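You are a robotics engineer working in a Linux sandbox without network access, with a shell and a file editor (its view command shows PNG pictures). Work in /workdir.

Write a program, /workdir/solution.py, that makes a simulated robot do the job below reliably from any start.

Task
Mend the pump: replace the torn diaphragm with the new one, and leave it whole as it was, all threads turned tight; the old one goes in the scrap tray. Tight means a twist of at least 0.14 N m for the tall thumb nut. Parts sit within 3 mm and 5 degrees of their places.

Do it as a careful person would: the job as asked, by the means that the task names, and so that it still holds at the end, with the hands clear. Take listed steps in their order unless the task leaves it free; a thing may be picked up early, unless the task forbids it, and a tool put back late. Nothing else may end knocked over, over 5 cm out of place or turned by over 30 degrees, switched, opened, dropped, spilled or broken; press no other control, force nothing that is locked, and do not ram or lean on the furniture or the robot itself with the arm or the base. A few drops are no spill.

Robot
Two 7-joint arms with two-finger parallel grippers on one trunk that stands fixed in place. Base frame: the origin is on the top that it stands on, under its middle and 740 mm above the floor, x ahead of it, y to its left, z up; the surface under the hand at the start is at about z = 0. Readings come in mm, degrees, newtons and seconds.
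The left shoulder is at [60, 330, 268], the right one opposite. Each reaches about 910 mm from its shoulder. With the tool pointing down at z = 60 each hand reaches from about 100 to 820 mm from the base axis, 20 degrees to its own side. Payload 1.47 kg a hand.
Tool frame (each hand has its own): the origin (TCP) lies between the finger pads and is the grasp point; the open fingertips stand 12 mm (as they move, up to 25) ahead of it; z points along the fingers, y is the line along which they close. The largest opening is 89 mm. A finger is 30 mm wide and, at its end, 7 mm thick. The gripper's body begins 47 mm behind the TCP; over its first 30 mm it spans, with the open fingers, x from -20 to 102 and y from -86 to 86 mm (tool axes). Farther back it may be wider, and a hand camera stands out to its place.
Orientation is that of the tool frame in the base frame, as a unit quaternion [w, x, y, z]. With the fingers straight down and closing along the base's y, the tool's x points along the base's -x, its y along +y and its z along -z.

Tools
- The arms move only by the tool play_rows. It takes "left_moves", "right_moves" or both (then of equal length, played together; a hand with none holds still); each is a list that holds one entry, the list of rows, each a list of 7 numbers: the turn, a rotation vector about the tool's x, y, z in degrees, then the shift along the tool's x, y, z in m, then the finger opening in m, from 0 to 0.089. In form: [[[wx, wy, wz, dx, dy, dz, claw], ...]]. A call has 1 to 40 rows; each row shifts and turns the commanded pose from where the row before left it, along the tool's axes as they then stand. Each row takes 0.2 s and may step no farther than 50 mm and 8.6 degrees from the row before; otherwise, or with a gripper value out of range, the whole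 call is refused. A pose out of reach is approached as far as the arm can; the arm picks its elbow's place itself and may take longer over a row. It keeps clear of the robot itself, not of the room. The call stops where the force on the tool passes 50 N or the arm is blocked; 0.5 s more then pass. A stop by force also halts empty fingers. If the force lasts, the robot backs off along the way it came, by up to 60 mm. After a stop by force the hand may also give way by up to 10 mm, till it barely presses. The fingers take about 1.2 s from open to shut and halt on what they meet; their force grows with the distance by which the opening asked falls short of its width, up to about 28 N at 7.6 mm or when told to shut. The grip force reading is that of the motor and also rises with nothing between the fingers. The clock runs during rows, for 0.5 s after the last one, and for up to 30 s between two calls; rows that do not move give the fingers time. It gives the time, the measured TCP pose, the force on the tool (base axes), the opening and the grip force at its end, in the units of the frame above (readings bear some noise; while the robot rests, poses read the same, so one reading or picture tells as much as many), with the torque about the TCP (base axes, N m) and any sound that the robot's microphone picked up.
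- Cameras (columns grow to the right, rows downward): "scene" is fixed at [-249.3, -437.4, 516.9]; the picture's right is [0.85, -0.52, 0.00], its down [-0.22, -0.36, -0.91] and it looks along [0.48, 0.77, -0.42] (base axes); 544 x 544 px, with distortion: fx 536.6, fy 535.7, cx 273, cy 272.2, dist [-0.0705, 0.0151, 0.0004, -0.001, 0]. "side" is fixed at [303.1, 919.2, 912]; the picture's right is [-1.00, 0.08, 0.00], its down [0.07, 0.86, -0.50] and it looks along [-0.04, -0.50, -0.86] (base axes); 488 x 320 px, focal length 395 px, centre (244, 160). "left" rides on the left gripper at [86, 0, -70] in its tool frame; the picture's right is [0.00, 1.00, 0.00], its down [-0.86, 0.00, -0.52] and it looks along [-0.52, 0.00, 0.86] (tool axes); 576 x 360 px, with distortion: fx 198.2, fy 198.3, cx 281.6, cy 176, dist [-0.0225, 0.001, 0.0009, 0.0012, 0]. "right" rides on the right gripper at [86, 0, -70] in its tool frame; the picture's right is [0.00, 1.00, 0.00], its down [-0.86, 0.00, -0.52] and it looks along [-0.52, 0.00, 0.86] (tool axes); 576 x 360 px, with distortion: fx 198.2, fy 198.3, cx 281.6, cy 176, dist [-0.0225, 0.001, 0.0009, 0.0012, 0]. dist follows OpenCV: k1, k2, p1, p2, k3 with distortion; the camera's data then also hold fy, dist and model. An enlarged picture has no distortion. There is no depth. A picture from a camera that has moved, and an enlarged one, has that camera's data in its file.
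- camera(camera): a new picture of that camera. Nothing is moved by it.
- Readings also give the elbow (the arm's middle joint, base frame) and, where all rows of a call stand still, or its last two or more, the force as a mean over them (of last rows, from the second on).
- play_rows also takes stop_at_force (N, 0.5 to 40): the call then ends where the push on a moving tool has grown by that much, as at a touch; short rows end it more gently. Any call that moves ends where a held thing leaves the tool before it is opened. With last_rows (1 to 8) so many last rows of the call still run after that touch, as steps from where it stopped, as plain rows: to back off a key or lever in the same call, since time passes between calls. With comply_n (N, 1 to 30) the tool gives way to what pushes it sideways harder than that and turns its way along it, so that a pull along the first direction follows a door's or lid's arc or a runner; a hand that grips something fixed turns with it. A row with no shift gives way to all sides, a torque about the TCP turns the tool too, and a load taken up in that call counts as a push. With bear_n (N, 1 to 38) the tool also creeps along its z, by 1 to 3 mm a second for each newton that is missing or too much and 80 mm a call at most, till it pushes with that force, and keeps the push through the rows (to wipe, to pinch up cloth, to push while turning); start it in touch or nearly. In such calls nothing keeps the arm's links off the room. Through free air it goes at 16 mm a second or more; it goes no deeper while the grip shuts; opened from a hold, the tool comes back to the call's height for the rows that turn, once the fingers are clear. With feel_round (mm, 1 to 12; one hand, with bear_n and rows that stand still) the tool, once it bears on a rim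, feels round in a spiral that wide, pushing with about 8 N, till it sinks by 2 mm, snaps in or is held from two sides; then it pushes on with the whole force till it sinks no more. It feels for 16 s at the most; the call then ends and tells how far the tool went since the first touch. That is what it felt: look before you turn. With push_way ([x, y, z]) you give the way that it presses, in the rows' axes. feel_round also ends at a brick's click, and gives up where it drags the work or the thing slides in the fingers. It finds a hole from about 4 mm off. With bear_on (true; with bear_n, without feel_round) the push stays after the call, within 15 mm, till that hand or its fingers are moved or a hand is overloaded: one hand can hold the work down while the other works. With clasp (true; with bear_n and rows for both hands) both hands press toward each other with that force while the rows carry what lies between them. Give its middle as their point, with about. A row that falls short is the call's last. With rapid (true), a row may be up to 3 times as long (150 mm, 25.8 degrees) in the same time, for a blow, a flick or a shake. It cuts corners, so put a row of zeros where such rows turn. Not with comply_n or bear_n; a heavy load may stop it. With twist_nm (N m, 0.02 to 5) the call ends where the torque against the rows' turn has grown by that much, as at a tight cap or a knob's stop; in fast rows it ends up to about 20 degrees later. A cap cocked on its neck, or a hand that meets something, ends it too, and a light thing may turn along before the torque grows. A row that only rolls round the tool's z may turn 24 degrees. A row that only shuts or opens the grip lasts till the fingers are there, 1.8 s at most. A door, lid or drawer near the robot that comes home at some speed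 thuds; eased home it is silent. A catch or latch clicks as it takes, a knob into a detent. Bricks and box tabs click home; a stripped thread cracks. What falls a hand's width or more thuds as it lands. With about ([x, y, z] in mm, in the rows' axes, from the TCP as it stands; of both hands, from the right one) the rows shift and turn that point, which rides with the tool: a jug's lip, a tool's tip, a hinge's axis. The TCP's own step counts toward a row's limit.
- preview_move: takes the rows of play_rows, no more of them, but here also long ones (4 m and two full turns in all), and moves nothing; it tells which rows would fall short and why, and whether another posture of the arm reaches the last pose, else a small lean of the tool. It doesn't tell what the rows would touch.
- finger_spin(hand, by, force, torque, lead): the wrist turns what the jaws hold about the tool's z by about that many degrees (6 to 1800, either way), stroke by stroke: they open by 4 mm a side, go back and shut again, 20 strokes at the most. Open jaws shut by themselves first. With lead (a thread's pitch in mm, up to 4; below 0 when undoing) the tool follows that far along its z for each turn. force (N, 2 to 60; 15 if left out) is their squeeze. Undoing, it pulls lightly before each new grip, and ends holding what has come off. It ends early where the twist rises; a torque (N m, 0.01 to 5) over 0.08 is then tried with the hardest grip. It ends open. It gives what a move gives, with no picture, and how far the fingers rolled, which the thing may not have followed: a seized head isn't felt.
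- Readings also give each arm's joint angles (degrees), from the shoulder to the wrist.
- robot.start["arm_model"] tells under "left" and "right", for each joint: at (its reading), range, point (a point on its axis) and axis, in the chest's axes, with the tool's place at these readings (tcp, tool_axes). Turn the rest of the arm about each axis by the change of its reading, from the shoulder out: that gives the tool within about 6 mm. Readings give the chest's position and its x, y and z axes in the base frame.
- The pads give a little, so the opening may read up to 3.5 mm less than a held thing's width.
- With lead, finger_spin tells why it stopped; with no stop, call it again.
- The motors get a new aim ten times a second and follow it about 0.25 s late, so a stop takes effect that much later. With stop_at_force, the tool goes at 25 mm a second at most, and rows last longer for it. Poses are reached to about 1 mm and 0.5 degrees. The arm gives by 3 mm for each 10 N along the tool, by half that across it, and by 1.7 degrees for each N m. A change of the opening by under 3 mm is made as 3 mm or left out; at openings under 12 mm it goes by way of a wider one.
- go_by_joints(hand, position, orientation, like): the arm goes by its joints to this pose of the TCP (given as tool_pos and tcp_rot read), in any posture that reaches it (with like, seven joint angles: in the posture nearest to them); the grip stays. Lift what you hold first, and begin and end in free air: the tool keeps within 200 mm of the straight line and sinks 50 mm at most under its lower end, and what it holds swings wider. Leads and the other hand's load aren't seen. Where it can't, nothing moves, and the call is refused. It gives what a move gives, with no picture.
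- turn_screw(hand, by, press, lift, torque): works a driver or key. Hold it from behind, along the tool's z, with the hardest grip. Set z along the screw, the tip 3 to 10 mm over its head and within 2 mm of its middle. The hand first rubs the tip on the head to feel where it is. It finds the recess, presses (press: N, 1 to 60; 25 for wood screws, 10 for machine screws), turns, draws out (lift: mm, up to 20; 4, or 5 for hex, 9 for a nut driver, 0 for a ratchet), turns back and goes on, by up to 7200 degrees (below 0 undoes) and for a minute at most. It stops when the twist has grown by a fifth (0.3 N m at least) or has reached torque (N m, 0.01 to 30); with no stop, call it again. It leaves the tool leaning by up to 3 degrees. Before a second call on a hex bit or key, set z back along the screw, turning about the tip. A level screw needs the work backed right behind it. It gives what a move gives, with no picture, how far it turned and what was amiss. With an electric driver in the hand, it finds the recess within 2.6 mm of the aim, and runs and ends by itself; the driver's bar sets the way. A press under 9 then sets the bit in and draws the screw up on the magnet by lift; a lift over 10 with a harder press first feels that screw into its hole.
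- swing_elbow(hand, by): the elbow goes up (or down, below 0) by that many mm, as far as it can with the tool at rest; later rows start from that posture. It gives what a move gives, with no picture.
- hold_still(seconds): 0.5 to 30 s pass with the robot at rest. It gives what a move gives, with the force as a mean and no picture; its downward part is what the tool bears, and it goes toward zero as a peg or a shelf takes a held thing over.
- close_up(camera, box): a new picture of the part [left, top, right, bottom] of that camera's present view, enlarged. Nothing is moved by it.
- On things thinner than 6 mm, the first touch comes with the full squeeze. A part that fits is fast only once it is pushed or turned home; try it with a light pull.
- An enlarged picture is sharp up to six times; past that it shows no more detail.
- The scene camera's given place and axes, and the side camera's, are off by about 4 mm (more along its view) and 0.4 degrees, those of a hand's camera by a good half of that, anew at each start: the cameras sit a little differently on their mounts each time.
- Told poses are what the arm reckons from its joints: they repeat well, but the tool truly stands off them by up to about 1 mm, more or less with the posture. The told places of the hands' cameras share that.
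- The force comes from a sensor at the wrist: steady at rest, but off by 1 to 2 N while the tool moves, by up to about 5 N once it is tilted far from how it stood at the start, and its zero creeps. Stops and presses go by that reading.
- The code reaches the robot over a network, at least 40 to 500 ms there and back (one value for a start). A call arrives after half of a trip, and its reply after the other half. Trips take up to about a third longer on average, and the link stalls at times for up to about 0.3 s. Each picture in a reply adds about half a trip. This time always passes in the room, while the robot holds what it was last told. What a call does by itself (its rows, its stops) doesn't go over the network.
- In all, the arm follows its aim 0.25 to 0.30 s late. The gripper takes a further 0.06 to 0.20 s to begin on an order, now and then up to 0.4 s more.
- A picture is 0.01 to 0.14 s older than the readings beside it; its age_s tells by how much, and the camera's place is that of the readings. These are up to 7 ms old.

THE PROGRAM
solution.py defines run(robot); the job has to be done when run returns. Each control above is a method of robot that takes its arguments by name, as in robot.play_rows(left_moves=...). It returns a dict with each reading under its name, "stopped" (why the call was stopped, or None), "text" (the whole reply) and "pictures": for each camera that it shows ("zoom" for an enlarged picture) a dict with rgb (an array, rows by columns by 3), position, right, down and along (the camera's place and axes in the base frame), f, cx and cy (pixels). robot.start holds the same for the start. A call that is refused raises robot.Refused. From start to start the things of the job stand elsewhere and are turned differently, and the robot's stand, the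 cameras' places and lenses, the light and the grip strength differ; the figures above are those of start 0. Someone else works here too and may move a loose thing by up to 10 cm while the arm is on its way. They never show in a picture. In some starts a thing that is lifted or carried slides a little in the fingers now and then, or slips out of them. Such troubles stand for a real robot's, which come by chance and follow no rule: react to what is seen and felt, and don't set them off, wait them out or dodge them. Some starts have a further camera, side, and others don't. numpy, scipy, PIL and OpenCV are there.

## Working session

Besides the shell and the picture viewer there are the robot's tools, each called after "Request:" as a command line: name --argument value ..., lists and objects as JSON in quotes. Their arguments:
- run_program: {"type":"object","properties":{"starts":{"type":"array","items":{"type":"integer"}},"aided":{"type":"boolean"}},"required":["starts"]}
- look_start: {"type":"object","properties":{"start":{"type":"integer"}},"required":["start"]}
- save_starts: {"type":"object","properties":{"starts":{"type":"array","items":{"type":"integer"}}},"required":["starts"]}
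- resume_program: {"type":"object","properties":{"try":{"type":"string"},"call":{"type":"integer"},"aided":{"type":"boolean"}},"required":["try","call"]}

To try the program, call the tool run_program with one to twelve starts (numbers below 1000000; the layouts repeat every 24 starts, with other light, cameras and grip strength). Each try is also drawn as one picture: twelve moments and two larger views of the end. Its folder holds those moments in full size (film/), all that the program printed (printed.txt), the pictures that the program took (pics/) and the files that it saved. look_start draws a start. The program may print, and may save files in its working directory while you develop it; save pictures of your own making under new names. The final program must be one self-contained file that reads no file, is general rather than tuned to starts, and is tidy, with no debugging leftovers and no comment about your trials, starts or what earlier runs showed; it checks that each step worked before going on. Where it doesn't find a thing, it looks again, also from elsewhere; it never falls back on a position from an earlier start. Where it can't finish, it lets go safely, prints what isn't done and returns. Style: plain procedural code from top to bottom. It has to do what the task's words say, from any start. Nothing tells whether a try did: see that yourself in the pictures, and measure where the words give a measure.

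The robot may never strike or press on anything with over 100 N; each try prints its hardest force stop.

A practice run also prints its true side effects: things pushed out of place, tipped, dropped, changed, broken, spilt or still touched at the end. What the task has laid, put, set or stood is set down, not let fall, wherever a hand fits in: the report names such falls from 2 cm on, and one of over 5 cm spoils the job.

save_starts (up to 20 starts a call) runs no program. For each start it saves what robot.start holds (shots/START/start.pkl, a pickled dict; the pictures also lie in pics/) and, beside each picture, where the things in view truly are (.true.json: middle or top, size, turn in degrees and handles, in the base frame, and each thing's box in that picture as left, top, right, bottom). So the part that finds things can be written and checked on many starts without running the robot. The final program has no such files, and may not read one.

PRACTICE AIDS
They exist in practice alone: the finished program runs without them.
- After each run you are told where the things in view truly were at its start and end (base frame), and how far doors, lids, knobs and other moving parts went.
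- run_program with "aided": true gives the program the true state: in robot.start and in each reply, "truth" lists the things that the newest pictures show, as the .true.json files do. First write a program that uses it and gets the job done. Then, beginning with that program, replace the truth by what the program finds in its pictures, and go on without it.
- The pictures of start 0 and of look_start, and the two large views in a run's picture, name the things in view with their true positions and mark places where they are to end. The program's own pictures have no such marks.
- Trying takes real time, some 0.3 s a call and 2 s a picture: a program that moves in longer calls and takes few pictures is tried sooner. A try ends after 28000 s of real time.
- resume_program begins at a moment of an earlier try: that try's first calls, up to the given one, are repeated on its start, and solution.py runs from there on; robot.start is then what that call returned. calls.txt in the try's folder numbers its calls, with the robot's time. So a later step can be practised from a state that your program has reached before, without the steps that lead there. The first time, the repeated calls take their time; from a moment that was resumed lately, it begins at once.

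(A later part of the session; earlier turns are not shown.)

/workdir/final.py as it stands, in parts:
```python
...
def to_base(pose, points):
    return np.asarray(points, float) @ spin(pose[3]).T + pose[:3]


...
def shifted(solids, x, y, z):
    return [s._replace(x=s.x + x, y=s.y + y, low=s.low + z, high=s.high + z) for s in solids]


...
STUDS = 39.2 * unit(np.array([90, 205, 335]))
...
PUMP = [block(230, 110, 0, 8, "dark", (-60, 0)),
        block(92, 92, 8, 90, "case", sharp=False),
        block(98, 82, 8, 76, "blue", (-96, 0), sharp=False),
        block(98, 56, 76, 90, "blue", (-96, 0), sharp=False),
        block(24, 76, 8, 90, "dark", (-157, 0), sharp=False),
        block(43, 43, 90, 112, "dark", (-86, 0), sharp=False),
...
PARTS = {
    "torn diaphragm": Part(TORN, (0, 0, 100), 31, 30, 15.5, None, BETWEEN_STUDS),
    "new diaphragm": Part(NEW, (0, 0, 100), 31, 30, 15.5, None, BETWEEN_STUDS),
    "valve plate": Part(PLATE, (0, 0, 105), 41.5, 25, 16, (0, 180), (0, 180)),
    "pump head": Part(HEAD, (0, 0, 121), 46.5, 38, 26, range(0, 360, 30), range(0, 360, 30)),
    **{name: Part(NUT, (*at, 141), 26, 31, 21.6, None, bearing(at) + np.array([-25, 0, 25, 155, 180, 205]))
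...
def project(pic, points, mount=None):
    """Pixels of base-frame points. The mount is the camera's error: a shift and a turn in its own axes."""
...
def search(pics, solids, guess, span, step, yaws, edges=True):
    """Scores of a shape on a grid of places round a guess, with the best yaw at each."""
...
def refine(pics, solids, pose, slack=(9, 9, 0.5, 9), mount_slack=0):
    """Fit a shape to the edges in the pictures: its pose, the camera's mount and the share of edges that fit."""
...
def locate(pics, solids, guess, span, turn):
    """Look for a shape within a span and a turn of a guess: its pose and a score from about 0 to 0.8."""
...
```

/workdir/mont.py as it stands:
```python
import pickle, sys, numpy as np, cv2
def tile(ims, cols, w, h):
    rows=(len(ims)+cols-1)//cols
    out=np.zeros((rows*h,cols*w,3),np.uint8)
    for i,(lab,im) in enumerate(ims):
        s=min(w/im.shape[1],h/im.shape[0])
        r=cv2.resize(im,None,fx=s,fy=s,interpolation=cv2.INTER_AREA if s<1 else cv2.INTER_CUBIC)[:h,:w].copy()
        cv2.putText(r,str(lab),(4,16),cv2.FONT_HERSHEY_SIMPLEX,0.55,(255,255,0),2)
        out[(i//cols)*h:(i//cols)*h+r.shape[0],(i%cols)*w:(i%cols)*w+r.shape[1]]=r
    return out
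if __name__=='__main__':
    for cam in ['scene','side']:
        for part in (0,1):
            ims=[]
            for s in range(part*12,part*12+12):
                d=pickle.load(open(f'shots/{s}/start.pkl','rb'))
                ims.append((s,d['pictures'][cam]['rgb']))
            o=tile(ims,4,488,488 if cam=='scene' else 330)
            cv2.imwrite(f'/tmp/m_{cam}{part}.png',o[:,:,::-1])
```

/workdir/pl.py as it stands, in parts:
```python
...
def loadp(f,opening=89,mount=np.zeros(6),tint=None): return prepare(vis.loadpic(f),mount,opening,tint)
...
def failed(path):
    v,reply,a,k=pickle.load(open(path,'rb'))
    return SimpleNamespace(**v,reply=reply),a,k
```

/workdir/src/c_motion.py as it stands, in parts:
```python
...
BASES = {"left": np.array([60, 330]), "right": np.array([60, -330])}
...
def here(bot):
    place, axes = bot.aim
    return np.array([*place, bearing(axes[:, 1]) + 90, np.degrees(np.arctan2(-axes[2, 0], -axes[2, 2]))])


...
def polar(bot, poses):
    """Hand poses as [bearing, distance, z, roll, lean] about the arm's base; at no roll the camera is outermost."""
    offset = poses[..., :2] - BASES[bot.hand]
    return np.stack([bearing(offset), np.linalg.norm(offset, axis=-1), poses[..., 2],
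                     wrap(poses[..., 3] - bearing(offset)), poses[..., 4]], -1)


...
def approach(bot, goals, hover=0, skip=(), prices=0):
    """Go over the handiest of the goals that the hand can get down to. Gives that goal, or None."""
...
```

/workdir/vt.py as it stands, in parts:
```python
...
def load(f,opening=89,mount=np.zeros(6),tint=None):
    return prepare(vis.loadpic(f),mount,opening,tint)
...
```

```bash
cd /workdir && cat src/z_debug.py; cat pl.py; cat lg.sh; cat show.py; cat build.sh; cat dev/x2.py; ls runs | tail -30; nproc
```

```text
# ==== debug wrappers (development only)
import time as _t, traceback as _tb, pickle as _pk
np.set_printoptions(suppress=True, precision=2, linewidth=200)
_B = {}
def _log(*a):
    with open('log.txt', 'a') as f: print(f"{_B['bot'].reply['time']:6.1f}" if 'bot' in _B else '', '  ' * _B.get('d', 0), *a, file=f)
def _short(x):
    if isinstance(x, np.ndarray): return str(x.round(2)) if x.size < 8 else f'<{x.shape}>'
    if isinstance(x, (float, np.floating)): return f'{x:.2f}'
    if isinstance(x, tuple) and len(x) < 4: return '(' + ', '.join(_short(y) for y in x) + ')'
    if isinstance(x, (str, int, bool, np.bool_, np.integer, type(None))): return str(x)[:170]
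    return '.'
def _wrap(name, enter=False):
    f = globals()[name]
    def g(*a, **k):
        if a and isinstance(a[0], SimpleNamespace): _B['bot'] = a[0]
        if enter: _log('>', name, *[_short(x) for x in a[1:] if _short(x) != '.'])
        _B['d'] = _B.get('d', 0) + 1; t = _t.process_time()
        try: r = f(*a, **k)
        finally: _B['d'] -= 1
        if not (name == 'refine' and _B.get('inloc')): _log(name, *[_short(x) for x in a[1:] if _short(x) != '.' and not enter], '->', _short(r if name != 'refine' or 'mount_slack' in k else r[::2]), f'cpu{_t.process_time() - t:.1f}' if _t.process_time() - t > 1 else '')
        return r
    globals()[name] = g
_locate0 = locate
def locate(*a):
    _B['inloc'] = True
    try: return _locate0(*a)
    finally: _B['inloc'] = False
for _n in ('get_ready', 'take_off', 'scrap', 'put_on', 'look_for_part', 'look_for_pump', 'fasten_nut', 'insert', 'grasp'): _wrap(_n, True)
for _n in ('locate', 'refine', 'approach', 'lower', 'straddle', 'tighten', 'on_seat', 'held_pose', 'spot_in_views', 'by_joints', 'set_down', 'lift'): _wrap(_n)
_approach0 = approach
def approach(bot, *a, **k):
    r = _approach0(bot, *a, **k)
    if r is None:
        _B['k'] = _B.get('k', 0) + 1
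        if _B['k'] < 4: _pk.dump(({n: v for n, v in vars(bot).items() if n not in ('robot', 'views', 'picture', 'reply')}, {n: v for n, v in bot.reply.items() if n != 'pictures'}, a, k), open(f"fail{_B['k']}.pkl", 'wb'))
    return r
_holding0 = holding
def holding(bot):
    name = bot.held; r = _holding0(bot)
    if name and not r: _log('LOST', name, here(bot))
    return r
_call0 = call
def call(bot, tool, **k):
    _B['bot'] = bot; _B['n'] = _B.get('n', 0) + 1
    r = _call0(bot, tool, **k)
    if tool == 'preview_move' and 'short' in r['text']: _log('PREVIEW', len(k[bot.hand + '_moves'][0]), r['text'][r['text'].find('row'):][:110].replace('\n', ' '))
    if r.get('stopped'): _log('STOP', r['stopped'][11:90], reading(bot, 'tool_pos'), 'F', reading(bot, 'ft_force'), 'T', reading(bot, 'torque')[2], 'w', reading(bot, 'gripper_width'))
    if tool == 'swing_elbow': _log('SWING ->', reading(bot, 'elbow'), reading(bot, 'joint angles'))
    if 'heard' in r['text']: _log('HEARD', r['text'][r['text'].find('heard'):][:40].replace('\n', ' '))
    if tool in ('close_up', 'camera'):
        tr = [(t['name'][:9], t['centre'], t['yaw'], t['tilt']) for t in r.get('truth', []) if 'centre' in t]
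        new = [t for t in tr if t not in _B.setdefault('tr', [])]; _B['tr'] += new
        _log('pic call', _B['n'], 'at', reading(bot, 'tool_pos'), 'roll %.0f' % polar_here(bot)[3], 'elb %.0f' % ((reading(bot, 'elbow')[:2] - BASES[bot.hand]) @ unit(polar(bot, here(bot))[0] + 90)), *(['TRUTH', new] if new else []))
    return r
_run0 = run
def run(robot):
    try: _run0(robot)
    except Exception: _log(_tb.format_exc()); raise
    _log('END cpu', round(_t.process_time()))
import sys,json,glob,time,os,pickle
sys.path.insert(0,'dev')
import vis
from mont import tile
exec(''.join(open(f'src/{f}.py').read() for f in ('a_shapes','b_vision','c_motion','d_job')))
np.set_printoptions(suppress=True,precision=1,linewidth=200)
def loadp(f,opening=89,mount=np.zeros(6),tint=None): return prepare(vis.loadpic(f),mount,opening,tint)
def views_of(d,n=8):
    fs=sorted(f for f in glob.glob(d+'/pics/*.png') if ('left' in f[-9:] or 'right' in f[-10:]) and '/000_' not in f)[:n]
    return [loadp(f) for f in fs]
def failed(path):
    v,reply,a,k=pickle.load(open(path,'rb'))
    return SimpleNamespace(**v,reply=reply),a,k
#!/bin/sh
# lg.sh RUN START FROM TO [grep -v pattern]
awk -v a=$3 -v b=$4 '$1+0>=a && $1+0<=b' runs/$1_start$2/log.txt | grep -v "${5:-zzzz}" | sed 's/  */ /g; s/\[ /[/g; s/the force on the tool changed by as much as was asked[^[]*/touch /; s/(left hand): //; s/(right hand): //' | cut -c1-${W:-210}
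import glob,cv2,sys,os
from mont import tile
d=sys.argv[1]; sel=sys.argv[2] if len(sys.argv)>2 else 'all'; cols=int(sys.argv[3]) if len(sys.argv)>3 else 3
d=glob.glob(f'runs/{d}*')[0]
fs=sorted(f for f in glob.glob(d+'/pics/*.png') if not os.path.basename(f).startswith('000'))
if sel!='all':
    want=set()
    for p in sel.split(','):
        a=p.split('-'); want|=set(range(int(a[0]),int(a[-1])+1))
    fs=[f for f in fs if int(os.path.basename(f).split('_')[0]) in want]
w=int(sys.argv[4]) if len(sys.argv)>4 else 576
cv2.imwrite('/tmp/a.png',tile([(os.path.basename(f)[:-4],cv2.imread(f)) for f in fs],cols,w,w*360//576)); print(len(fs))
#!/bin/sh
cd /workdir
cat src/a_shapes.py src/b_vision.py src/c_motion.py src/d_job.py > final.py
if [ "$1" = final ]; then cp final.py solution.py; else cat final.py src/z_debug.py > solution.py; fi
python3 -m py_compile solution.py && (python3 -m pyflakes final.py 2>/dev/null; wc -l final.py)

def run(robot):
    import pickle
    bot = SimpleNamespace(robot=robot, reply=robot.start, views=[], tint={}, at={}, held=None, astray=set(),
                          mount={hand: np.zeros(6) for hand in BASES},
                          fitted={name: part.seat for name, part in PARTS.items() if name != "new diaphragm"})
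    get_ready(bot)
    rng = np.random.default_rng(int(abs(bot.at['pump'][0]) * 100))
    data = []
    for k, name in enumerate(NUTS):
        take_off(bot, name)
        lift(bot, name, grasp(bot, name))
        p = here(bot); goal = approach(bot, [np.array([*p[:2], z, bearing(p[:2] - BASES[bot.hand]) + r, l]) for r in (-40, 0, 40) for z, l in [((60, -30), (130, 0), (50, -45))[k]]])
        if not holding(bot): continue
        set_jaws(bot, 40); bot.held = None
        approach(bot, [np.array([*p[:2], 250, y, 0]) for y in range(0, 360, 30)])
        tr = call(bot, 'camera', camera=bot.hand)['truth']
        known = [bot.at[n][:2] for n in NUTS if n != name]
        tr = [t for t in tr if 'nut' in t['name'] and t['centre'][2] < 60 and all(np.linalg.norm(np.array(t['centre'][:2]) - q) > 20 for q in known)]
        if not tr: continue
        t = tr[0]; _log('NUT', t); bot.at[name] = np.array([*t['centre'][:2], 0, 0.]); set_jaws(bot, 32)
        def snap(size):
            pic = photograph(bot, bot.at[name][:3] + [0, 0, 10], size)
            data.append((t, size, {k: v for k, v in pic.items() if k not in ('log', 'colour', 'clear')}, bot.tint[bot.hand], reading(bot, 'gripper_width')))
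        for roll in (-90, 0, 90):
            q = bot.at[name][:2] + rng.normal(0, 3, 2)
            if approach(bot, [np.array([*q, 26, bearing(q - BASES[bot.hand]) + roll + rng.normal(0, 20), 0])], 55, [name]) is not None: snap(65)
        yaws = []
        for size in (130, 200):
            view_from_above(bot, bot.at[name][:3] + [*rng.normal(0, 40, 2), 0], (170, 220, 120), yaws); yaws.append(here(bot)[3]); snap(size)
        pickle.dump(data, open('nuts.pkl', 'wb'))
014_start496
014_start497
014_start498
014_start499
014_start500
014_start501
014_start502
014_start503
015_start4
015_start5
016_start0
016_start1
016_start10
016_start11
016_start12
016_start2
016_start3
016_start5
016_start6
016_start7
016_start8
016_start9
017_start3
018_start4
019_start13
019_start14
019_start15
019_start16
019_start17
019_start21
2
```

```bash
cd /workdir && cat > /tmp/c1.py <<'EOF'
exec(open('pl.py').read())
for f in sorted(glob.glob('runs/016_start*/fail*.pkl')):
    bot,a,k=failed(f)
    class R:
        Refused=Exception
    def rows_in_reach(bot,rows): return len(rows)
    played=[]
    def play(bot,rows,**o): played.append(len(rows)); return None
    def raise_elbow(bot): pass
    t=time.time()
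    g=approach(bot,*a,**k)
    print(f,bot.hand,bot.held,polar(bot,here(bot)),'->',None if g is None else polar(bot,g),played,round(time.time()-t,1))
EOF
python3 /tmp/c1.py
```

```text
runs/016_start12/fail1.pkl left None [ 33.4 490.9  94.2  75.   -0. ] -> [-131.   291.3   48.4   30.     0. ] [45] 0.8
runs/016_start3/fail1.pkl left None [-71.3 121.8 198.9  59.6   0. ] -> [-71.3 121.9 174.7  49.3   0. ] [5] 0.1
runs/016_start3/fail2.pkl left None [-71.3 121.8 198.9  59.6   0. ] -> [-72.  122.4 331.7  52.    0. ] [8] 0.1
runs/016_start5/fail1.pkl right pump head [ 71.5 305.7 215.6 -81.8  -0. ] -> [136.3 298.3  46.5 -45.    0. ] [26] 2.6
runs/016_start5/fail2.pkl right pump head [ 71.5 305.7 215.6 -81.8  -0. ] -> [136.2 297.5  46.5 -45.    0. ] [26] 2.6
runs/016_start6/fail1.pkl left None [ 42.3 446.   88.7 105.   -0. ] -> [-129.4  294.4   48.    15.     0. ] [52] 0.9
runs/016_start8/fail1.pkl left None [ 45.  339.4  89.9 105.   -0. ] -> [-131.9  357.    48.7   60.     0. ] [45] 0.8
runs/016_start9/fail1.pkl left None [ 38.4 379.5  90.6  45.   -0. ] -> [-125.1  389.3   48.5   45.     0. ] [65] 0.9
```

```bash
cd /workdir && ls runs/019_start17/pics | head -60; head -50 runs/019_start17/log.txt | cut -c1-220; ls runs | cut -d_ -f1 | uniq -c; cat dev/vis.py | head -30
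```

```text
000_left.json
000_left.png
000_right.json
000_right.png
000_scene.json
000_scene.png
000_side.json
000_side.png
003_left.json
003_left.png
006_left.json
006_left.png
008_left.json
008_left.png
011_left.json
011_left.png
014_right.json
014_right.png
017_right.json
017_right.png
019_right.json
019_right.png
022_right.json
022_right.png
027_zoom.json
027_zoom.png
028_zoom.json
028_zoom.png
029_left.json
029_left.png
034_zoom.json
034_zoom.png
035_left.json
035_left.png
041_zoom.json
041_zoom.png
042_left.json
042_left.png
047_zoom.json
047_zoom.png
048_left.json
048_left.png
   0.0  > get_ready
   2.8    by_joints [ 31.93 366.1  470.   135.     0.  ] -> True 
   2.8    pic call 3 at [370.9 523.8 469.6] roll 135 elb -1 TRUTH [('vacuum pu', [248.0, 274.0, 78.0], -113.0, 0), ('new diaph', [-122.0, 97.0, 25.0], -136.0, 0), ('valve pla', [225.0, 219.0, 119.0], -113.0, 0), ('pump h
   5.8    by_joints [ 31.93 366.1  470.    45.     0.  ] -> True 
   5.8    pic call 5 at [370.5 523.9 469.6] roll 45 elb 1
   8.8    by_joints [ 31.93 366.1  470.   -45.     0.  ] -> True 
   8.8    pic call 7 at [370.7 523.6 469.4] roll -45 elb 5
  11.8    by_joints [  31.93  366.1   470.   -135.      0.  ] -> True 
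  11.8    pic call 9 at [370.4 523.8 470.1] roll -135 elb 2
  14.2    by_joints [ 46.95 485.64 470.   135.     0.  ] -> True 
  14.2    pic call 12 at [391.4  24.4 469.7] roll 135 elb -4
  17.2    by_joints [ 46.95 485.64 470.    45.     0.  ] -> True 
  17.2    pic call 14 at [391.4  24.5 470.3] roll 45 elb -1
  20.2    by_joints [ 46.95 485.64 470.   -45.     0.  ] -> True 
  20.2    pic call 16 at [391.3  24.5 470. ] roll -45 elb 1
  23.2    by_joints [  46.95  485.64  470.   -135.      0.  ] -> True 
  23.2    pic call 18 at [391.1  24.8 469.9] roll -135 elb -0
  23.2    spot_in_views 10 8 -> ([230. 220.   0. 248.], 0.40) 
  23.2    spot_in_views 10 8 -> ([400. 670.   0. 232.], 0.53) 
  23.2    spot_in_views 7 8 -> ([-123.  103.    0.  128.], 0.36) 
  23.2    spot_in_views 14 8 -> ([500. 124.   0. 240.], 0.51) 
  28.1    by_joints [  46.98  150.    540.   -135.28    0.  ] -> True 
  28.1    > look_for_pump
  31.9      approach <(162, 5)> -> [250.   254.64 320.   240.     0.  ] 
  31.9      pic call 22 at [249.  255.1 319.4] roll -98 elb -132
  31.9      locate [230. 220.   0. 248.] 110 40 -> ([225.63 215.21  -0.55 246.8 ], 0.61) 
  31.9    look_for_pump -> None 
  31.9    pic call 23 at [249.  255.1 319.4] roll -98 elb -132
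  31.9    pic call 24 at [249.  255.1 319.4] roll -98 elb -132
  34.7      SWING -> [-149.9  366.   475.8] [  11.2  -55.8    5.8  143.5    4.7   92.4 -105.6]
  39.2    approach <(108, 5)> -> [188.04 228.89 249.45 340.     0.  ] 
  39.2    pic call 28 at [188.8 228.9 249.1] roll 18 elb -239 TRUTH [('spares bo', [-122.0, 97.0, 9.0], -136.0, 0)]
  39.2    pic call 29 at [188.8 228.9 249.1] roll 18 elb -239
  41.3      SWING -> [-187.9  407.9  412.1] [ 19.7 -71.   11.1 159.4  10.4  91.1   3.7]
  45.6    approach <(108, 5)> -> [245.63 249.85 249.45 240.     0.  ] 
  45.6    pic call 33 at [245.4 249.8 249.1] roll -97 elb 112
  45.6    pic call 34 at [245.4 249.8 249.1] roll -97 elb 112
  47.4      SWING -> [-104.   492.3  456.1] [ 41.8 -60.7 -12.7 156.2 -11.   83.8 -83.3]
  54.5    approach <(108, 5)> -> [218.68 175.82 249.45  80.     0.  ] 
  54.5    pic call 38 at [219.7 175.7 249.6] roll 124 elb -232
  54.5    pic call 39 at [219.7 175.7 249.6] roll 124 elb -232
  54.5    refine [225.63 215.21  -0.55 246.8 ] -> ([225.25 214.97  -0.55 246.73], [-0.13 -0.09 -0.67  0.03  0.04  0.01], 0.54) 
  54.5    refine [225.25 214.97  -0.55 246.73] -> ([225.16 215.03  -0.52 246.74], [-0.05 -0.05 -0.67  0.03  0.06  0.  ], 0.54) 
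      1 003
      1 004
      1 005
      6 006
      1 007
      1 008
      1 009
      2 010
     12 011
     12 012
     12 013
     12 014
      2 015
     12 016
      1 017
      1 018
      6 019
import numpy as np, cv2, json, pickle, glob, os
def project(c,X):
    d=np.asarray(X,float)-c['position']
    z=d@np.array(c['along']); zz=np.maximum(z,1e-3)
    x=d@np.array(c['right'])/zz; y=d@np.array(c['down'])/zz
    r2=np.minimum(x*x+y*y,6)
    if c.get('dist') is not None:
        k1,k2,p1,p2,k3=c['dist']; g=1+k1*r2+k2*r2*r2+k3*r2**3
        x,y=x*g+2*p1*x*y+p2*(r2+2*x*x), y*g+p1*(r2+2*y*y)+2*p2*x*y
    uv=np.stack([c['f']*x+c['cx'],c.get('fy',c['f'])*y+c['cy']],-1)
    uv[z<1]=-1e4
    return uv
def loadpic(f):
    c=json.load(open(f[:-4]+'.json'))
    for k in('position','right','down','along'): c[k]=np.array(c[k])
    c['rgb']=cv2.imread(f)[:,:,::-1].copy(); return c
def start(s): return pickle.load(open(f'/workdir/shots/{s}/start.pkl','rb'))
def things(s):
    th={}
    for f in glob.glob(f'/workdir/shots/{s}/pics/*.true.json'):
        for t in json.load(open(f))['things']:
            th.setdefault(t['name'],{})[tuple(t.get('centre',t.get('top')))]=t
    return {k:list(v.values()) for k,v in th.items()}
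def topview(c,x0,x1,y0,y1,res,z=0):
    xs=np.arange(x1,x0,-res); ys=np.arange(y1,y0,-res)
    X=np.stack([*np.meshgrid(xs,ys,indexing='ij'),np.full((len(xs),len(ys)),z)],-1)
    uv=project(c,X).astype(np.float32)
    return cv2.remap(c['rgb'],uv[...,0],uv[...,1],cv2.INTER_LINEAR)
```

```bash
cd /workdir && cat > /tmp/c2.py <<'EOF'
exec(open('pl.py').read())
import re as _re
T=json.load(open('truth24.json'))
sets=[]
for d in sorted(glob.glob('runs/01[3-9]_start*')):
    if not os.path.exists(d+'/log.txt'): continue
    L=open(d+'/log.txt').read()
    m=_re.search(r"locate \[.*?\] 110 40 -> \(\[(.*?)\]",L)
    if not m: continue
    pose=np.array(m[1].split(),float)
    fs=sorted(glob.glob(d+'/pics/*zoom.png'))[1:5]
    sh=_re.findall(r"refine \[.*?\] -> \(\[(.*?)\], \[(.*?)\], (.*?)\)",L)
    if len(fs)==4 and len(sh)>1: sets.append((d,pose,fs,sh[1]))
print(len(sets))
shape=PUMP+[s for n,p in PARTS.items() if n!='new diaphragm' for s in shifted(p.shape,*p.seat)]
pickle.dump(sets,open('/tmp/calsets.pkl','wb'))
for d,pose,fs,sh in sets:
    pics=[loadp(f) for f in fs]
    t=time.time()
    marks=np.column_stack([STUDS,np.full(3,140)])
    seen=[locate([pic],shape,pose,12,5) for pic in pics]
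    pixels=[project(pic,to_base(p,marks)) for pic,(p,_) in zip(pics,seen)]
    def misses(v):
        return np.concatenate([*((project(pic,to_base(v[:4],marks),np.r_[v[4:],0,0,0])-px).ravel()/pic['f']*200 for pic,px in zip(pics,pixels)),v[[2]]*5,v[4:]/3])
    v=least_squares(misses,np.r_[pose,0,0,0],loss='soft_l1').x
    p,m=v[:4],np.r_[v[4:],0,0,0]
    for _ in range(2): p,m,share=refine([dict(pic,mount=m) for pic in pics],shape,p,mount_slack=2.5)
    print(d[5:],'old',sh[2],np.array(sh[1].split(),float)[:3],'| sc',np.array([s for _,s in seen]).round(2).tolist(),'init',v[4:],'new %.2f'%share,m[:3],p,round(time.time()-t,1))
EOF
python3 /tmp/c2.py
```

```text
20
015_start4 old 0.90 [ 0.7  0.2 -3.5] | sc [0.5899999737739563, 0.6200000047683716, 0.5600000023841858, 0.49000000953674316] init [ 0.1  1.  -2.3] new 0.90 [ 0.7  0.9 -4.5] [317.2 300.3  -0.1 276.3] 3.9
015_start5 old 0.87 [ 0.4 -1.  -1.3] | sc [0.5699999928474426, 0.5199999809265137, 0.5199999809265137, 0.5899999737739563] init [ 1.3 -0.4 -1.3] new 0.87 [ 0.4 -0.6 -1.9] [157.2 -40.1  -0.   79.4] 3.7
016_start0 old 0.90 [0.9 1.7 0.2] | sc [0.5899999737739563, 0.550000011920929, 0.6000000238418579, 0.6299999952316284] init [0.2 2.2 0.3] new 0.90 [ 0.8  2.  -0.2] [260.2 379.4  -0.  168.8] 3.7
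016_start1 old 0.88 [-0.  -1.9 -0.8] | sc [0.550000011920929, 0.5600000023841858, 0.5899999737739563, 0.5899999737739563] init [-0.1 -0.6 -0.6] new 0.89 [-0.  -1.8 -1. ] [214.2  72.2   0.  307.6] 3.8
016_start10 old 0.90 [ 0.7 -0.5 -1.3] | sc [0.6200000047683716, 0.6000000238418579, 0.6100000143051147, 0.5199999809265137] init [ 1.   0.6 -1.2] new 0.90 [ 0.7  0.  -2.1] [198.1  27.2   0.  248.4] 3.8
016_start11 old 0.90 [1.4 1.  1.4] | sc [0.550000011920929, 0.5600000023841858, 0.550000011920929, 0.5299999713897705] init [1.2 1.1 1.7] new 0.90 [1.4 0.7 1.9] [212.9 150.5   0.1 220. ] 3.5
016_start12 old 0.89 [-1.1 -1.6  0.3] | sc [0.5699999928474426, 0.5799999833106995, 0.5699999928474426, 0.5199999809265137] init [-1.2 -0.5  0.6] new 0.89 [-1.1 -1.8  0.6] [329.9 298.5  -0.1 279. ] 3.7
016_start2 old 0.89 [ 0.6  0.4 -1.7] | sc [0.5799999833106995, 0.6200000047683716, 0.5600000023841858, 0.5699999928474426] init [ 1.5  0.4 -1.6] new 0.89 [ 0.6  0.9 -2.6] [258.2 328.9  -0.   65.5] 3.6
016_start3 old 0.88 [-0.5 -1.6  0.8] | sc [0.5299999713897705, 0.47999998927116394, 0.5, 0.5299999713897705] init [ 0.2 -3.5  0.5] new 0.87 [-0.6 -2.2  1.7] [135.6 200.    0.1 182.9] 3.7
016_start5 old 0.88 [ 0.4 -1.4 -1.4] | sc [0.5799999833106995, 0.5299999713897705, 0.5400000214576721, 0.6100000143051147] init [ 1.4 -0.5 -1.2] new 0.88 [ 0.4 -1.1 -1.9] [157.1 -39.9   0.   79.4] 3.5
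016_start6 old 0.87 [ 0.9  1.  -1.3] | sc [0.5400000214576721, 0.5899999737739563, 0.5600000023841858, 0.5199999809265137] init [ 0.9  1.9 -1.3] new 0.88 [ 0.9  1.8 -2.5] [165.6 108.6  -0.1 253. ] 3.5
016_start7 old 0.90 [ 0.3 -0.3  0.5] | sc [0.5699999928474426, 0.5400000214576721, 0.5699999928474426, 0.5899999737739563] init [ 0.5 -0.   0.5] new 0.91 [ 0.3 -0.4  0.5] [256.2 -82.5   0.   23. ] 3.5
016_start8 old 0.89 [-3.3  0.4 -3.4] | sc [0.5699999928474426, 0.5199999809265137, 0.5600000023841858, 0.47999998927116394] init [-2.7  1.6 -1.8] new 0.89 [-3.3  0.9 -4.2] [ 94.9  74.9  -0.1 232. ] 3.6
016_start9 old 0.59 [-1.5  0.7  0.9] | sc [0.5600000023841858, 0.5899999737739563, 0.550000011920929, 0.5699999928474426] init [ 2.5 -1.5 -0.4] new 0.88 [ 1.6 -1.5 -0.2] [205.2 176.2  -0.  213.7] 3.7
019_start13 old 0.89 [-1.6 -1.4  1.1] | sc [0.550000011920929, 0.6000000238418579, 0.5699999928474426, 0.5299999713897705] init [-1.3 -0.8  1.2] new 0.89 [-1.7 -1.8  1.7] [270.6 305.9   0.  287.6] 3.7
019_start14 old 0.90 [ 1.3 -2.  -4.1] | sc [0.5699999928474426, 0.550000011920929, 0.5899999737739563, 0.5799999833106995] init [ 1.5 -1.  -3.3] new 0.89 [ 1.3 -1.4 -5. ] [174.6  32.6  -0.1 281.8] 4.0
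019_start15 old 0.90 [ 1.6  1.9 -3.3] | sc [0.6000000238418579, 0.5299999713897705, 0.6399999856948853, 0.5099999904632568] init [ 1.6  1.9 -2.2] new 0.90 [ 1.6  2.6 -4.4] [163.7 -82.1  -0.1  83.9] 3.9
019_start16 old 0.89 [ 0.4 -0.2 -1.4] | sc [0.6200000047683716, 0.6299999952316284, 0.6200000047683716, 0.5600000023841858] init [ 0.7  0.3 -1.9] new 0.89 [ 0.5  0.5 -2.6] [158.6 -93.9   0.  105.5] 3.7
019_start17 old 0.54 [-0.1 -0.1 -0.7] | sc [0.5699999928474426, 0.6000000238418579, 0.550000011920929, 0.550000011920929] init [2.2 2.9 0.9] new 0.86 [2.  3.  0.9] [225.1 219.    0.1 246.7] 3.7
019_start21 old 0.88 [-0.7 -0.5  1.1] | sc [0.550000011920929, 0.4699999988079071, 0.5099999904632568, 0.5400000214576721] init [1.1 0.9 1.6] new 0.89 [-0.7 -0.8  1.5] [143.  -64.4  -0.1 158.8] 3.8
```

```bash
cd /workdir && python3 - <<'EOF'
exec(open('pl.py').read())
T=json.load(open('truth24.json'))
print(type(T), list(T)[:3] if isinstance(T,dict) else len(T))
t=T['3'] if isinstance(T,dict) else T[3]
print(t)
EOF
./lg.sh 016 3 50 400 'pic call\|refine' | head -50
```

```text
<class 'dict'> ['0', '1', '2']
{'vacuum pump': {'name': 'vacuum pump', 'centre': [196.0, 204.0, 78.0], 'size': [230.0, 110.0, 155.0], 'yaw': -177.0, 'tilt': 0, 'foot_top_z': [0.0, 155.0]}, 'new diaphragm': {'name': 'new diaphragm', 'centre': [-137.0, 106.0, 25.0], 'size': [56.0, 56.0, 14.0], 'yaw': -118.0, 'tilt': 0, 'foot_top_z': [18.0, 33.0]}, 'valve plate': {'name': 'valve plate', 'centre': [136.0, 201.0, 119.0], 'size': [96.0, 96.0, 27.0], 'yaw': -177.0, 'tilt': 0, 'foot_top_z': [105.0, 132.0]}, 'pump head': {'name': 'pump head', 'centre': [129.0, 201.0, 139.0], 'size': [111.0, 96.0, 36.0], 'yaw': -177.0, 'tilt': 0, 'foot_top_z': [121.0, 157.0]}, 'tall thumb nut': {'name': 'tall thumb nut', 'centre': [100.0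, 216.0, 154.0], 'size': [22.0, 22.0, 26.0], 'yaw': -177.0, 'tilt': 0, 'foot_top_z': [141.0, 167.0]}, 'scrap': {'name': 'scrap', 'top': [429.0, 645.0, 4.0], 'size': [124.0, 104.0], 'yaw': -122.0}, 'pump leaflet': {'name': 'pump leaflet', 'centre': [428.0, 41.0, 133.0], 'size': [420.0, 193.0, 265.0], 'yaw': -139.0, 'tilt': 0, 'foot_top_z': [0.0, 265.0]}, 'scrap tray': {'name': 'scrap tray', 'centre': [429.0, 645.0, 13.0], 'size': [130.0, 110.0, 25.0], 'yaw': -122.0, 'tilt': 0, 'foot_top_z': [0.0, 25.0]}, 'spares board': {'name': 'spares board', 'centre': [-137.0, 106.0, 9.0], 'size': [100.0, 100.0, 18.0], 'yaw': -118.0, 'tilt': 0, 'foot_top_z': [0.0, 18.0]}}
 55.2 approach <(108, 5)> -> [176.47 214.49 251.09 200. 0. ] 
 55.2 > look_for_part new diaphragm
 59.3 SWING -> [-116.8 514.1 421. ] [46. -69.3 -0.3 159.5 -0.7 89.7 -114. ]
 63.8 approach <(162, 5)> -> [-137. 106. 188. 120. 0.] 
 63.8 locate [-137. 106. 18. 240.] 130 0 -> ([-137.56 105.62 18.83 240. ], 0.81) 
 63.8 look_for_part -> None 
 63.8 get_ready -> None cpu5.6
 63.8 > take_off first nut
 67.3 SWING -> [104.2 441. 540.9] [117.1 -33.5 13.2 152.8 8.5 60. -116. ]
 71.2 approach 30 0 -> [137.54 160.83 181.67 -170.37 0. ] 
 74.3 lower [137.75 160.97 181.67 -170.56 0. ] 5 -> 180.80 
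 75.7 straddle first nut 1 -> 240 
 135.7 > grasp first nut
 138.3 SWING -> [-72.9 532.1 440.9] [57.8 -64.5 5.5 164.1 5.3 80.3 114.2]
 140.3 approach 40 0 -> [137.75 160.97 174.9 427.65 0. ] 
 144.2 lower [137.28 160.5 174.9 427.83 0. ] 5 -> 175.00 
 145.8 grasp -> [137.28 160.5 174.9 427.83 0. ] 
 147.1 lower [137.28 160.5 183.9 427.83 0. ] 5 -> 184.40 
 148.2 lift first nut [137.28 160.5 174.9 427.83 0. ] -> True 
 152.8 approach <(1000, 5)> 30 -> [147.93 56.13 26. 2.8 0. ] 
 155.8 STOP row 6 touch [148.4 55.8 27.8] F [0.5 -0.6 0.5] T -0.01 w 21.2
 155.8 lower [147.93 56.13 22. 2.8 0. ] -> 27.80 
 158.7 locate [147.93 56.13 0. -242.2 ] 12 0 -> ([147.51 55.53 0.67 -242.2 ], 0.67) 
 158.7 set_down [147.93 56.13 26. 2.8 0. ] -> True 
 158.7 take_off -> None 
 158.7 > take_off second nut
 163.1 approach 30 0 -> [170.01 217.95 182.26 29.47 0. ] 
 166.2 lower [169.89 217.72 182.26 29.41 0. ] 5 -> 182.70 
 169.2 straddle second nut 1 -> 240 
 229.3 > grasp second nut
 232.5 approach 40 0 -> [169.89 217.72 174.45 52.76 0. ] 
 236.4 lower [170.04 217.53 174.45 52.9 0. ] 5 -> 174.70 
 238.0 grasp -> [170.04 217.53 174.45 52.9 0. ] 
 239.3 lower [170.04 217.53 183.45 52.9 0. ] 5 -> 184.20 
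 240.5 lift second nut [170.04 217.53 174.45 52.9 0. ] -> True 
 244.2 approach <(1000, 5)> 30 -> [219.2 79.46 26. 17.43 0. ] 
 247.4 STOP row 7 touch [218.7 79.2 27.6] F [-0.1 -0.3 1. ] T -0.01 w 21.6
 247.4 lower [219.2 79.46 22. 17.43 0. ] -> 27.60 
 250.2 locate [219.2 79.46 0. 147.43] 12 0 -> ([218.17 78.8 0.49 147.43], 0.72) 
 250.2 set_down [219.2 79.46 26. 17.43 0. ] -> True 
 250.2 take_off -> None 
 250.2 > take_off third nut
 255.5 approach 30 0 -> [99.07 213.94 181.77 -11.39 0. ] 
 258.6 lower [99.1 214.59 181.77 -11.32 0. ] 5 -> 181.70 
 258.6 PREVIEW 25 row 5, 6, 7, 8, 9, 10, 11, 12, 13, 14, 15, 16, 17, 18, 19, 20, 21, 22, 23, 24, 25 (row 5: the arm would meet t
 258.6 PREVIEW 10 row 2, 3, 4, 5, 6, 7, 8, 9, 10 (row 2: the arm would meet the robot's body; short by 0.0 mm and 6.0 degrees; n
 259.9 straddle third nut 1 -> 24 
```

```bash
cd /workdir && python3 - <<'EOF'
exec(open('pl.py').read())
T=json.load(open('truth24.json'))
for k,t in T.items():
    p=t['valve plate']; pose=np.array([*p['centre'][:2],0,p['yaw']])
    st=to_base(pose,np.column_stack([STUDS,np.zeros(3)]))[:,:2]
    near=min(BASES,key=lambda h:np.linalg.norm(BASES[h]-pose[:2]))
    d=lambda q: np.linalg.norm(BASES[near]-np.array(q)[:2])
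    print(k,near,'studs',np.sort(np.linalg.norm(st-BASES[near],axis=1)).round(),'mast',np.linalg.norm(st-[-20,0],axis=1).min().round(),'tray',d(t['scrap tray']['centre']).round(),'new',d(t['new diaphragm']['centre']).round(), t['new diaphragm']['centre'][:2])
EOF
```

```text
0 left studs [183. 193. 245.] mast 437.0 tray 422.0 new 311.0 [-137.0, 89.0]
1 left studs [269. 299. 338.] mast 219.0 tray 238.0 new 445.0 [85.0, -114.0]
2 left studs [162. 202. 228.] mast 401.0 tray 575.0 new 294.0 [283.0, 522.0]
3 left studs [121. 156. 185.] mast 226.0 tray 485.0 new 298.0 [-137.0, 106.0]
4 left studs [238. 254. 298.] mast 418.0 tray 454.0 new 281.0 [-132.0, 125.0]
5 right studs [274. 302. 344.] mast 142.0 tray 338.0 new 448.0 [198.0, 96.0]
6 left studs [209. 263. 274.] mast 178.0 tray 438.0 new 295.0 [-127.0, 102.0]
7 right studs [276. 335. 339.] mast 264.0 tray 289.0 new 587.0 [252.0, 225.0]
8 left studs [222. 274. 288.] mast 98.0 tray 338.0 new 358.0 [-179.0, 63.0]
9 left studs [191. 204. 250.] mast 253.0 tray 384.0 new 392.0 [-163.0, 8.0]Traceback (most recent call last):
  File "<stdin>", line 8, in <module>
KeyError: 'scrap tray'
```

```bash
cd /workdir && python3 - <<'EOF'
exec(open('pl.py').read())
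T=json.load(open('truth24.json'))
for k,t in list(T.items())[10:]:
    p=t['valve plate']; pose=np.array([*p['centre'][:2],0,p['yaw']])
    st=to_base(pose,np.column_stack([STUDS,np.zeros(3)]))[:,:2]
    near=min(BASES,key=lambda h:np.linalg.norm(BASES[h]-pose[:2]))
    d=lambda n: np.linalg.norm(BASES[near]-np.array(t[n]['centre'])[:2]).round() if n in t else None
    print(k,near,'studs',np.sort(np.linalg.norm(st-BASES[near],axis=1)).round(),'mast',np.linalg.norm(st-[-20,0],axis=1).min().round(),'tray',d('scrap tray'),'new',d('new diaphragm'), t.get('new diaphragm',{}).get('centre'), t.get('scrap tray',{}).get('centre'))
EOF
```

```text
10 left studs [296. 347. 362.] mast 191.0 tray None new 474.0 [78.0, -144.0, 25.0] None
11 left studs [221. 222. 275.] mast 241.0 tray 498.0 new 274.0 [-108.0, 113.0, 25.0] [474.0, 606.0, 13.0]
12 left studs [248. 268. 310.] mast 428.0 tray 487.0 new 292.0 [-131.0, 109.0, 25.0] [469.0, 595.0, 13.0]
13 left studs [184. 216. 249.] mast 391.0 tray 487.0 new 256.0 [-133.0, 162.0, 25.0] [446.0, 627.0, 13.0]
14 left studs [282. 328. 353.] mast 183.0 tray None new 440.0 [103.0, -108.0, 25.0] None
15 right studs [241. 260. 308.] mast 165.0 tray None new 550.0 [254.0, 185.0, 25.0] None
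16 right studs [232. 240. 293.] mast 177.0 tray 289.0 new 495.0 [158.0, 155.0, 25.0] [199.0, -583.0, 13.0]
17 left studs [179. 193. 237.] mast 289.0 tray 475.0 new 296.0 [-122.0, 97.0, 25.0] [395.0, 667.0, 13.0]
18 left studs [138. 154. 197.] mast 289.0 tray 310.0 new 393.0 [-181.0, 19.0, 25.0] [279.0, 550.0, 13.0]
19 left studs [166. 219. 232.] mast 135.0 tray 327.0 new 455.0 [-248.0, -5.0, 25.0] [332.0, 511.0, 13.0]
20 left studs [126. 189. 189.] mast 326.0 tray 343.0 new 420.0 [-244.0, 40.0, 25.0] [315.0, 559.0, 13.0]
21 right studs [240. 295. 299.] mast 140.0 tray 311.0 new 553.0 [257.0, 187.0, 25.0] [188.0, -613.0, 13.0]
22 left studs [140. 147. 194.] mast 239.0 tray 422.0 new 290.0 [-135.0, 115.0, 25.0] [368.0, 618.0, 13.0]
23 left studs [137. 148. 199.] mast 407.0 tray None new 288.0 [-132.0, 115.0, 25.0] None
```

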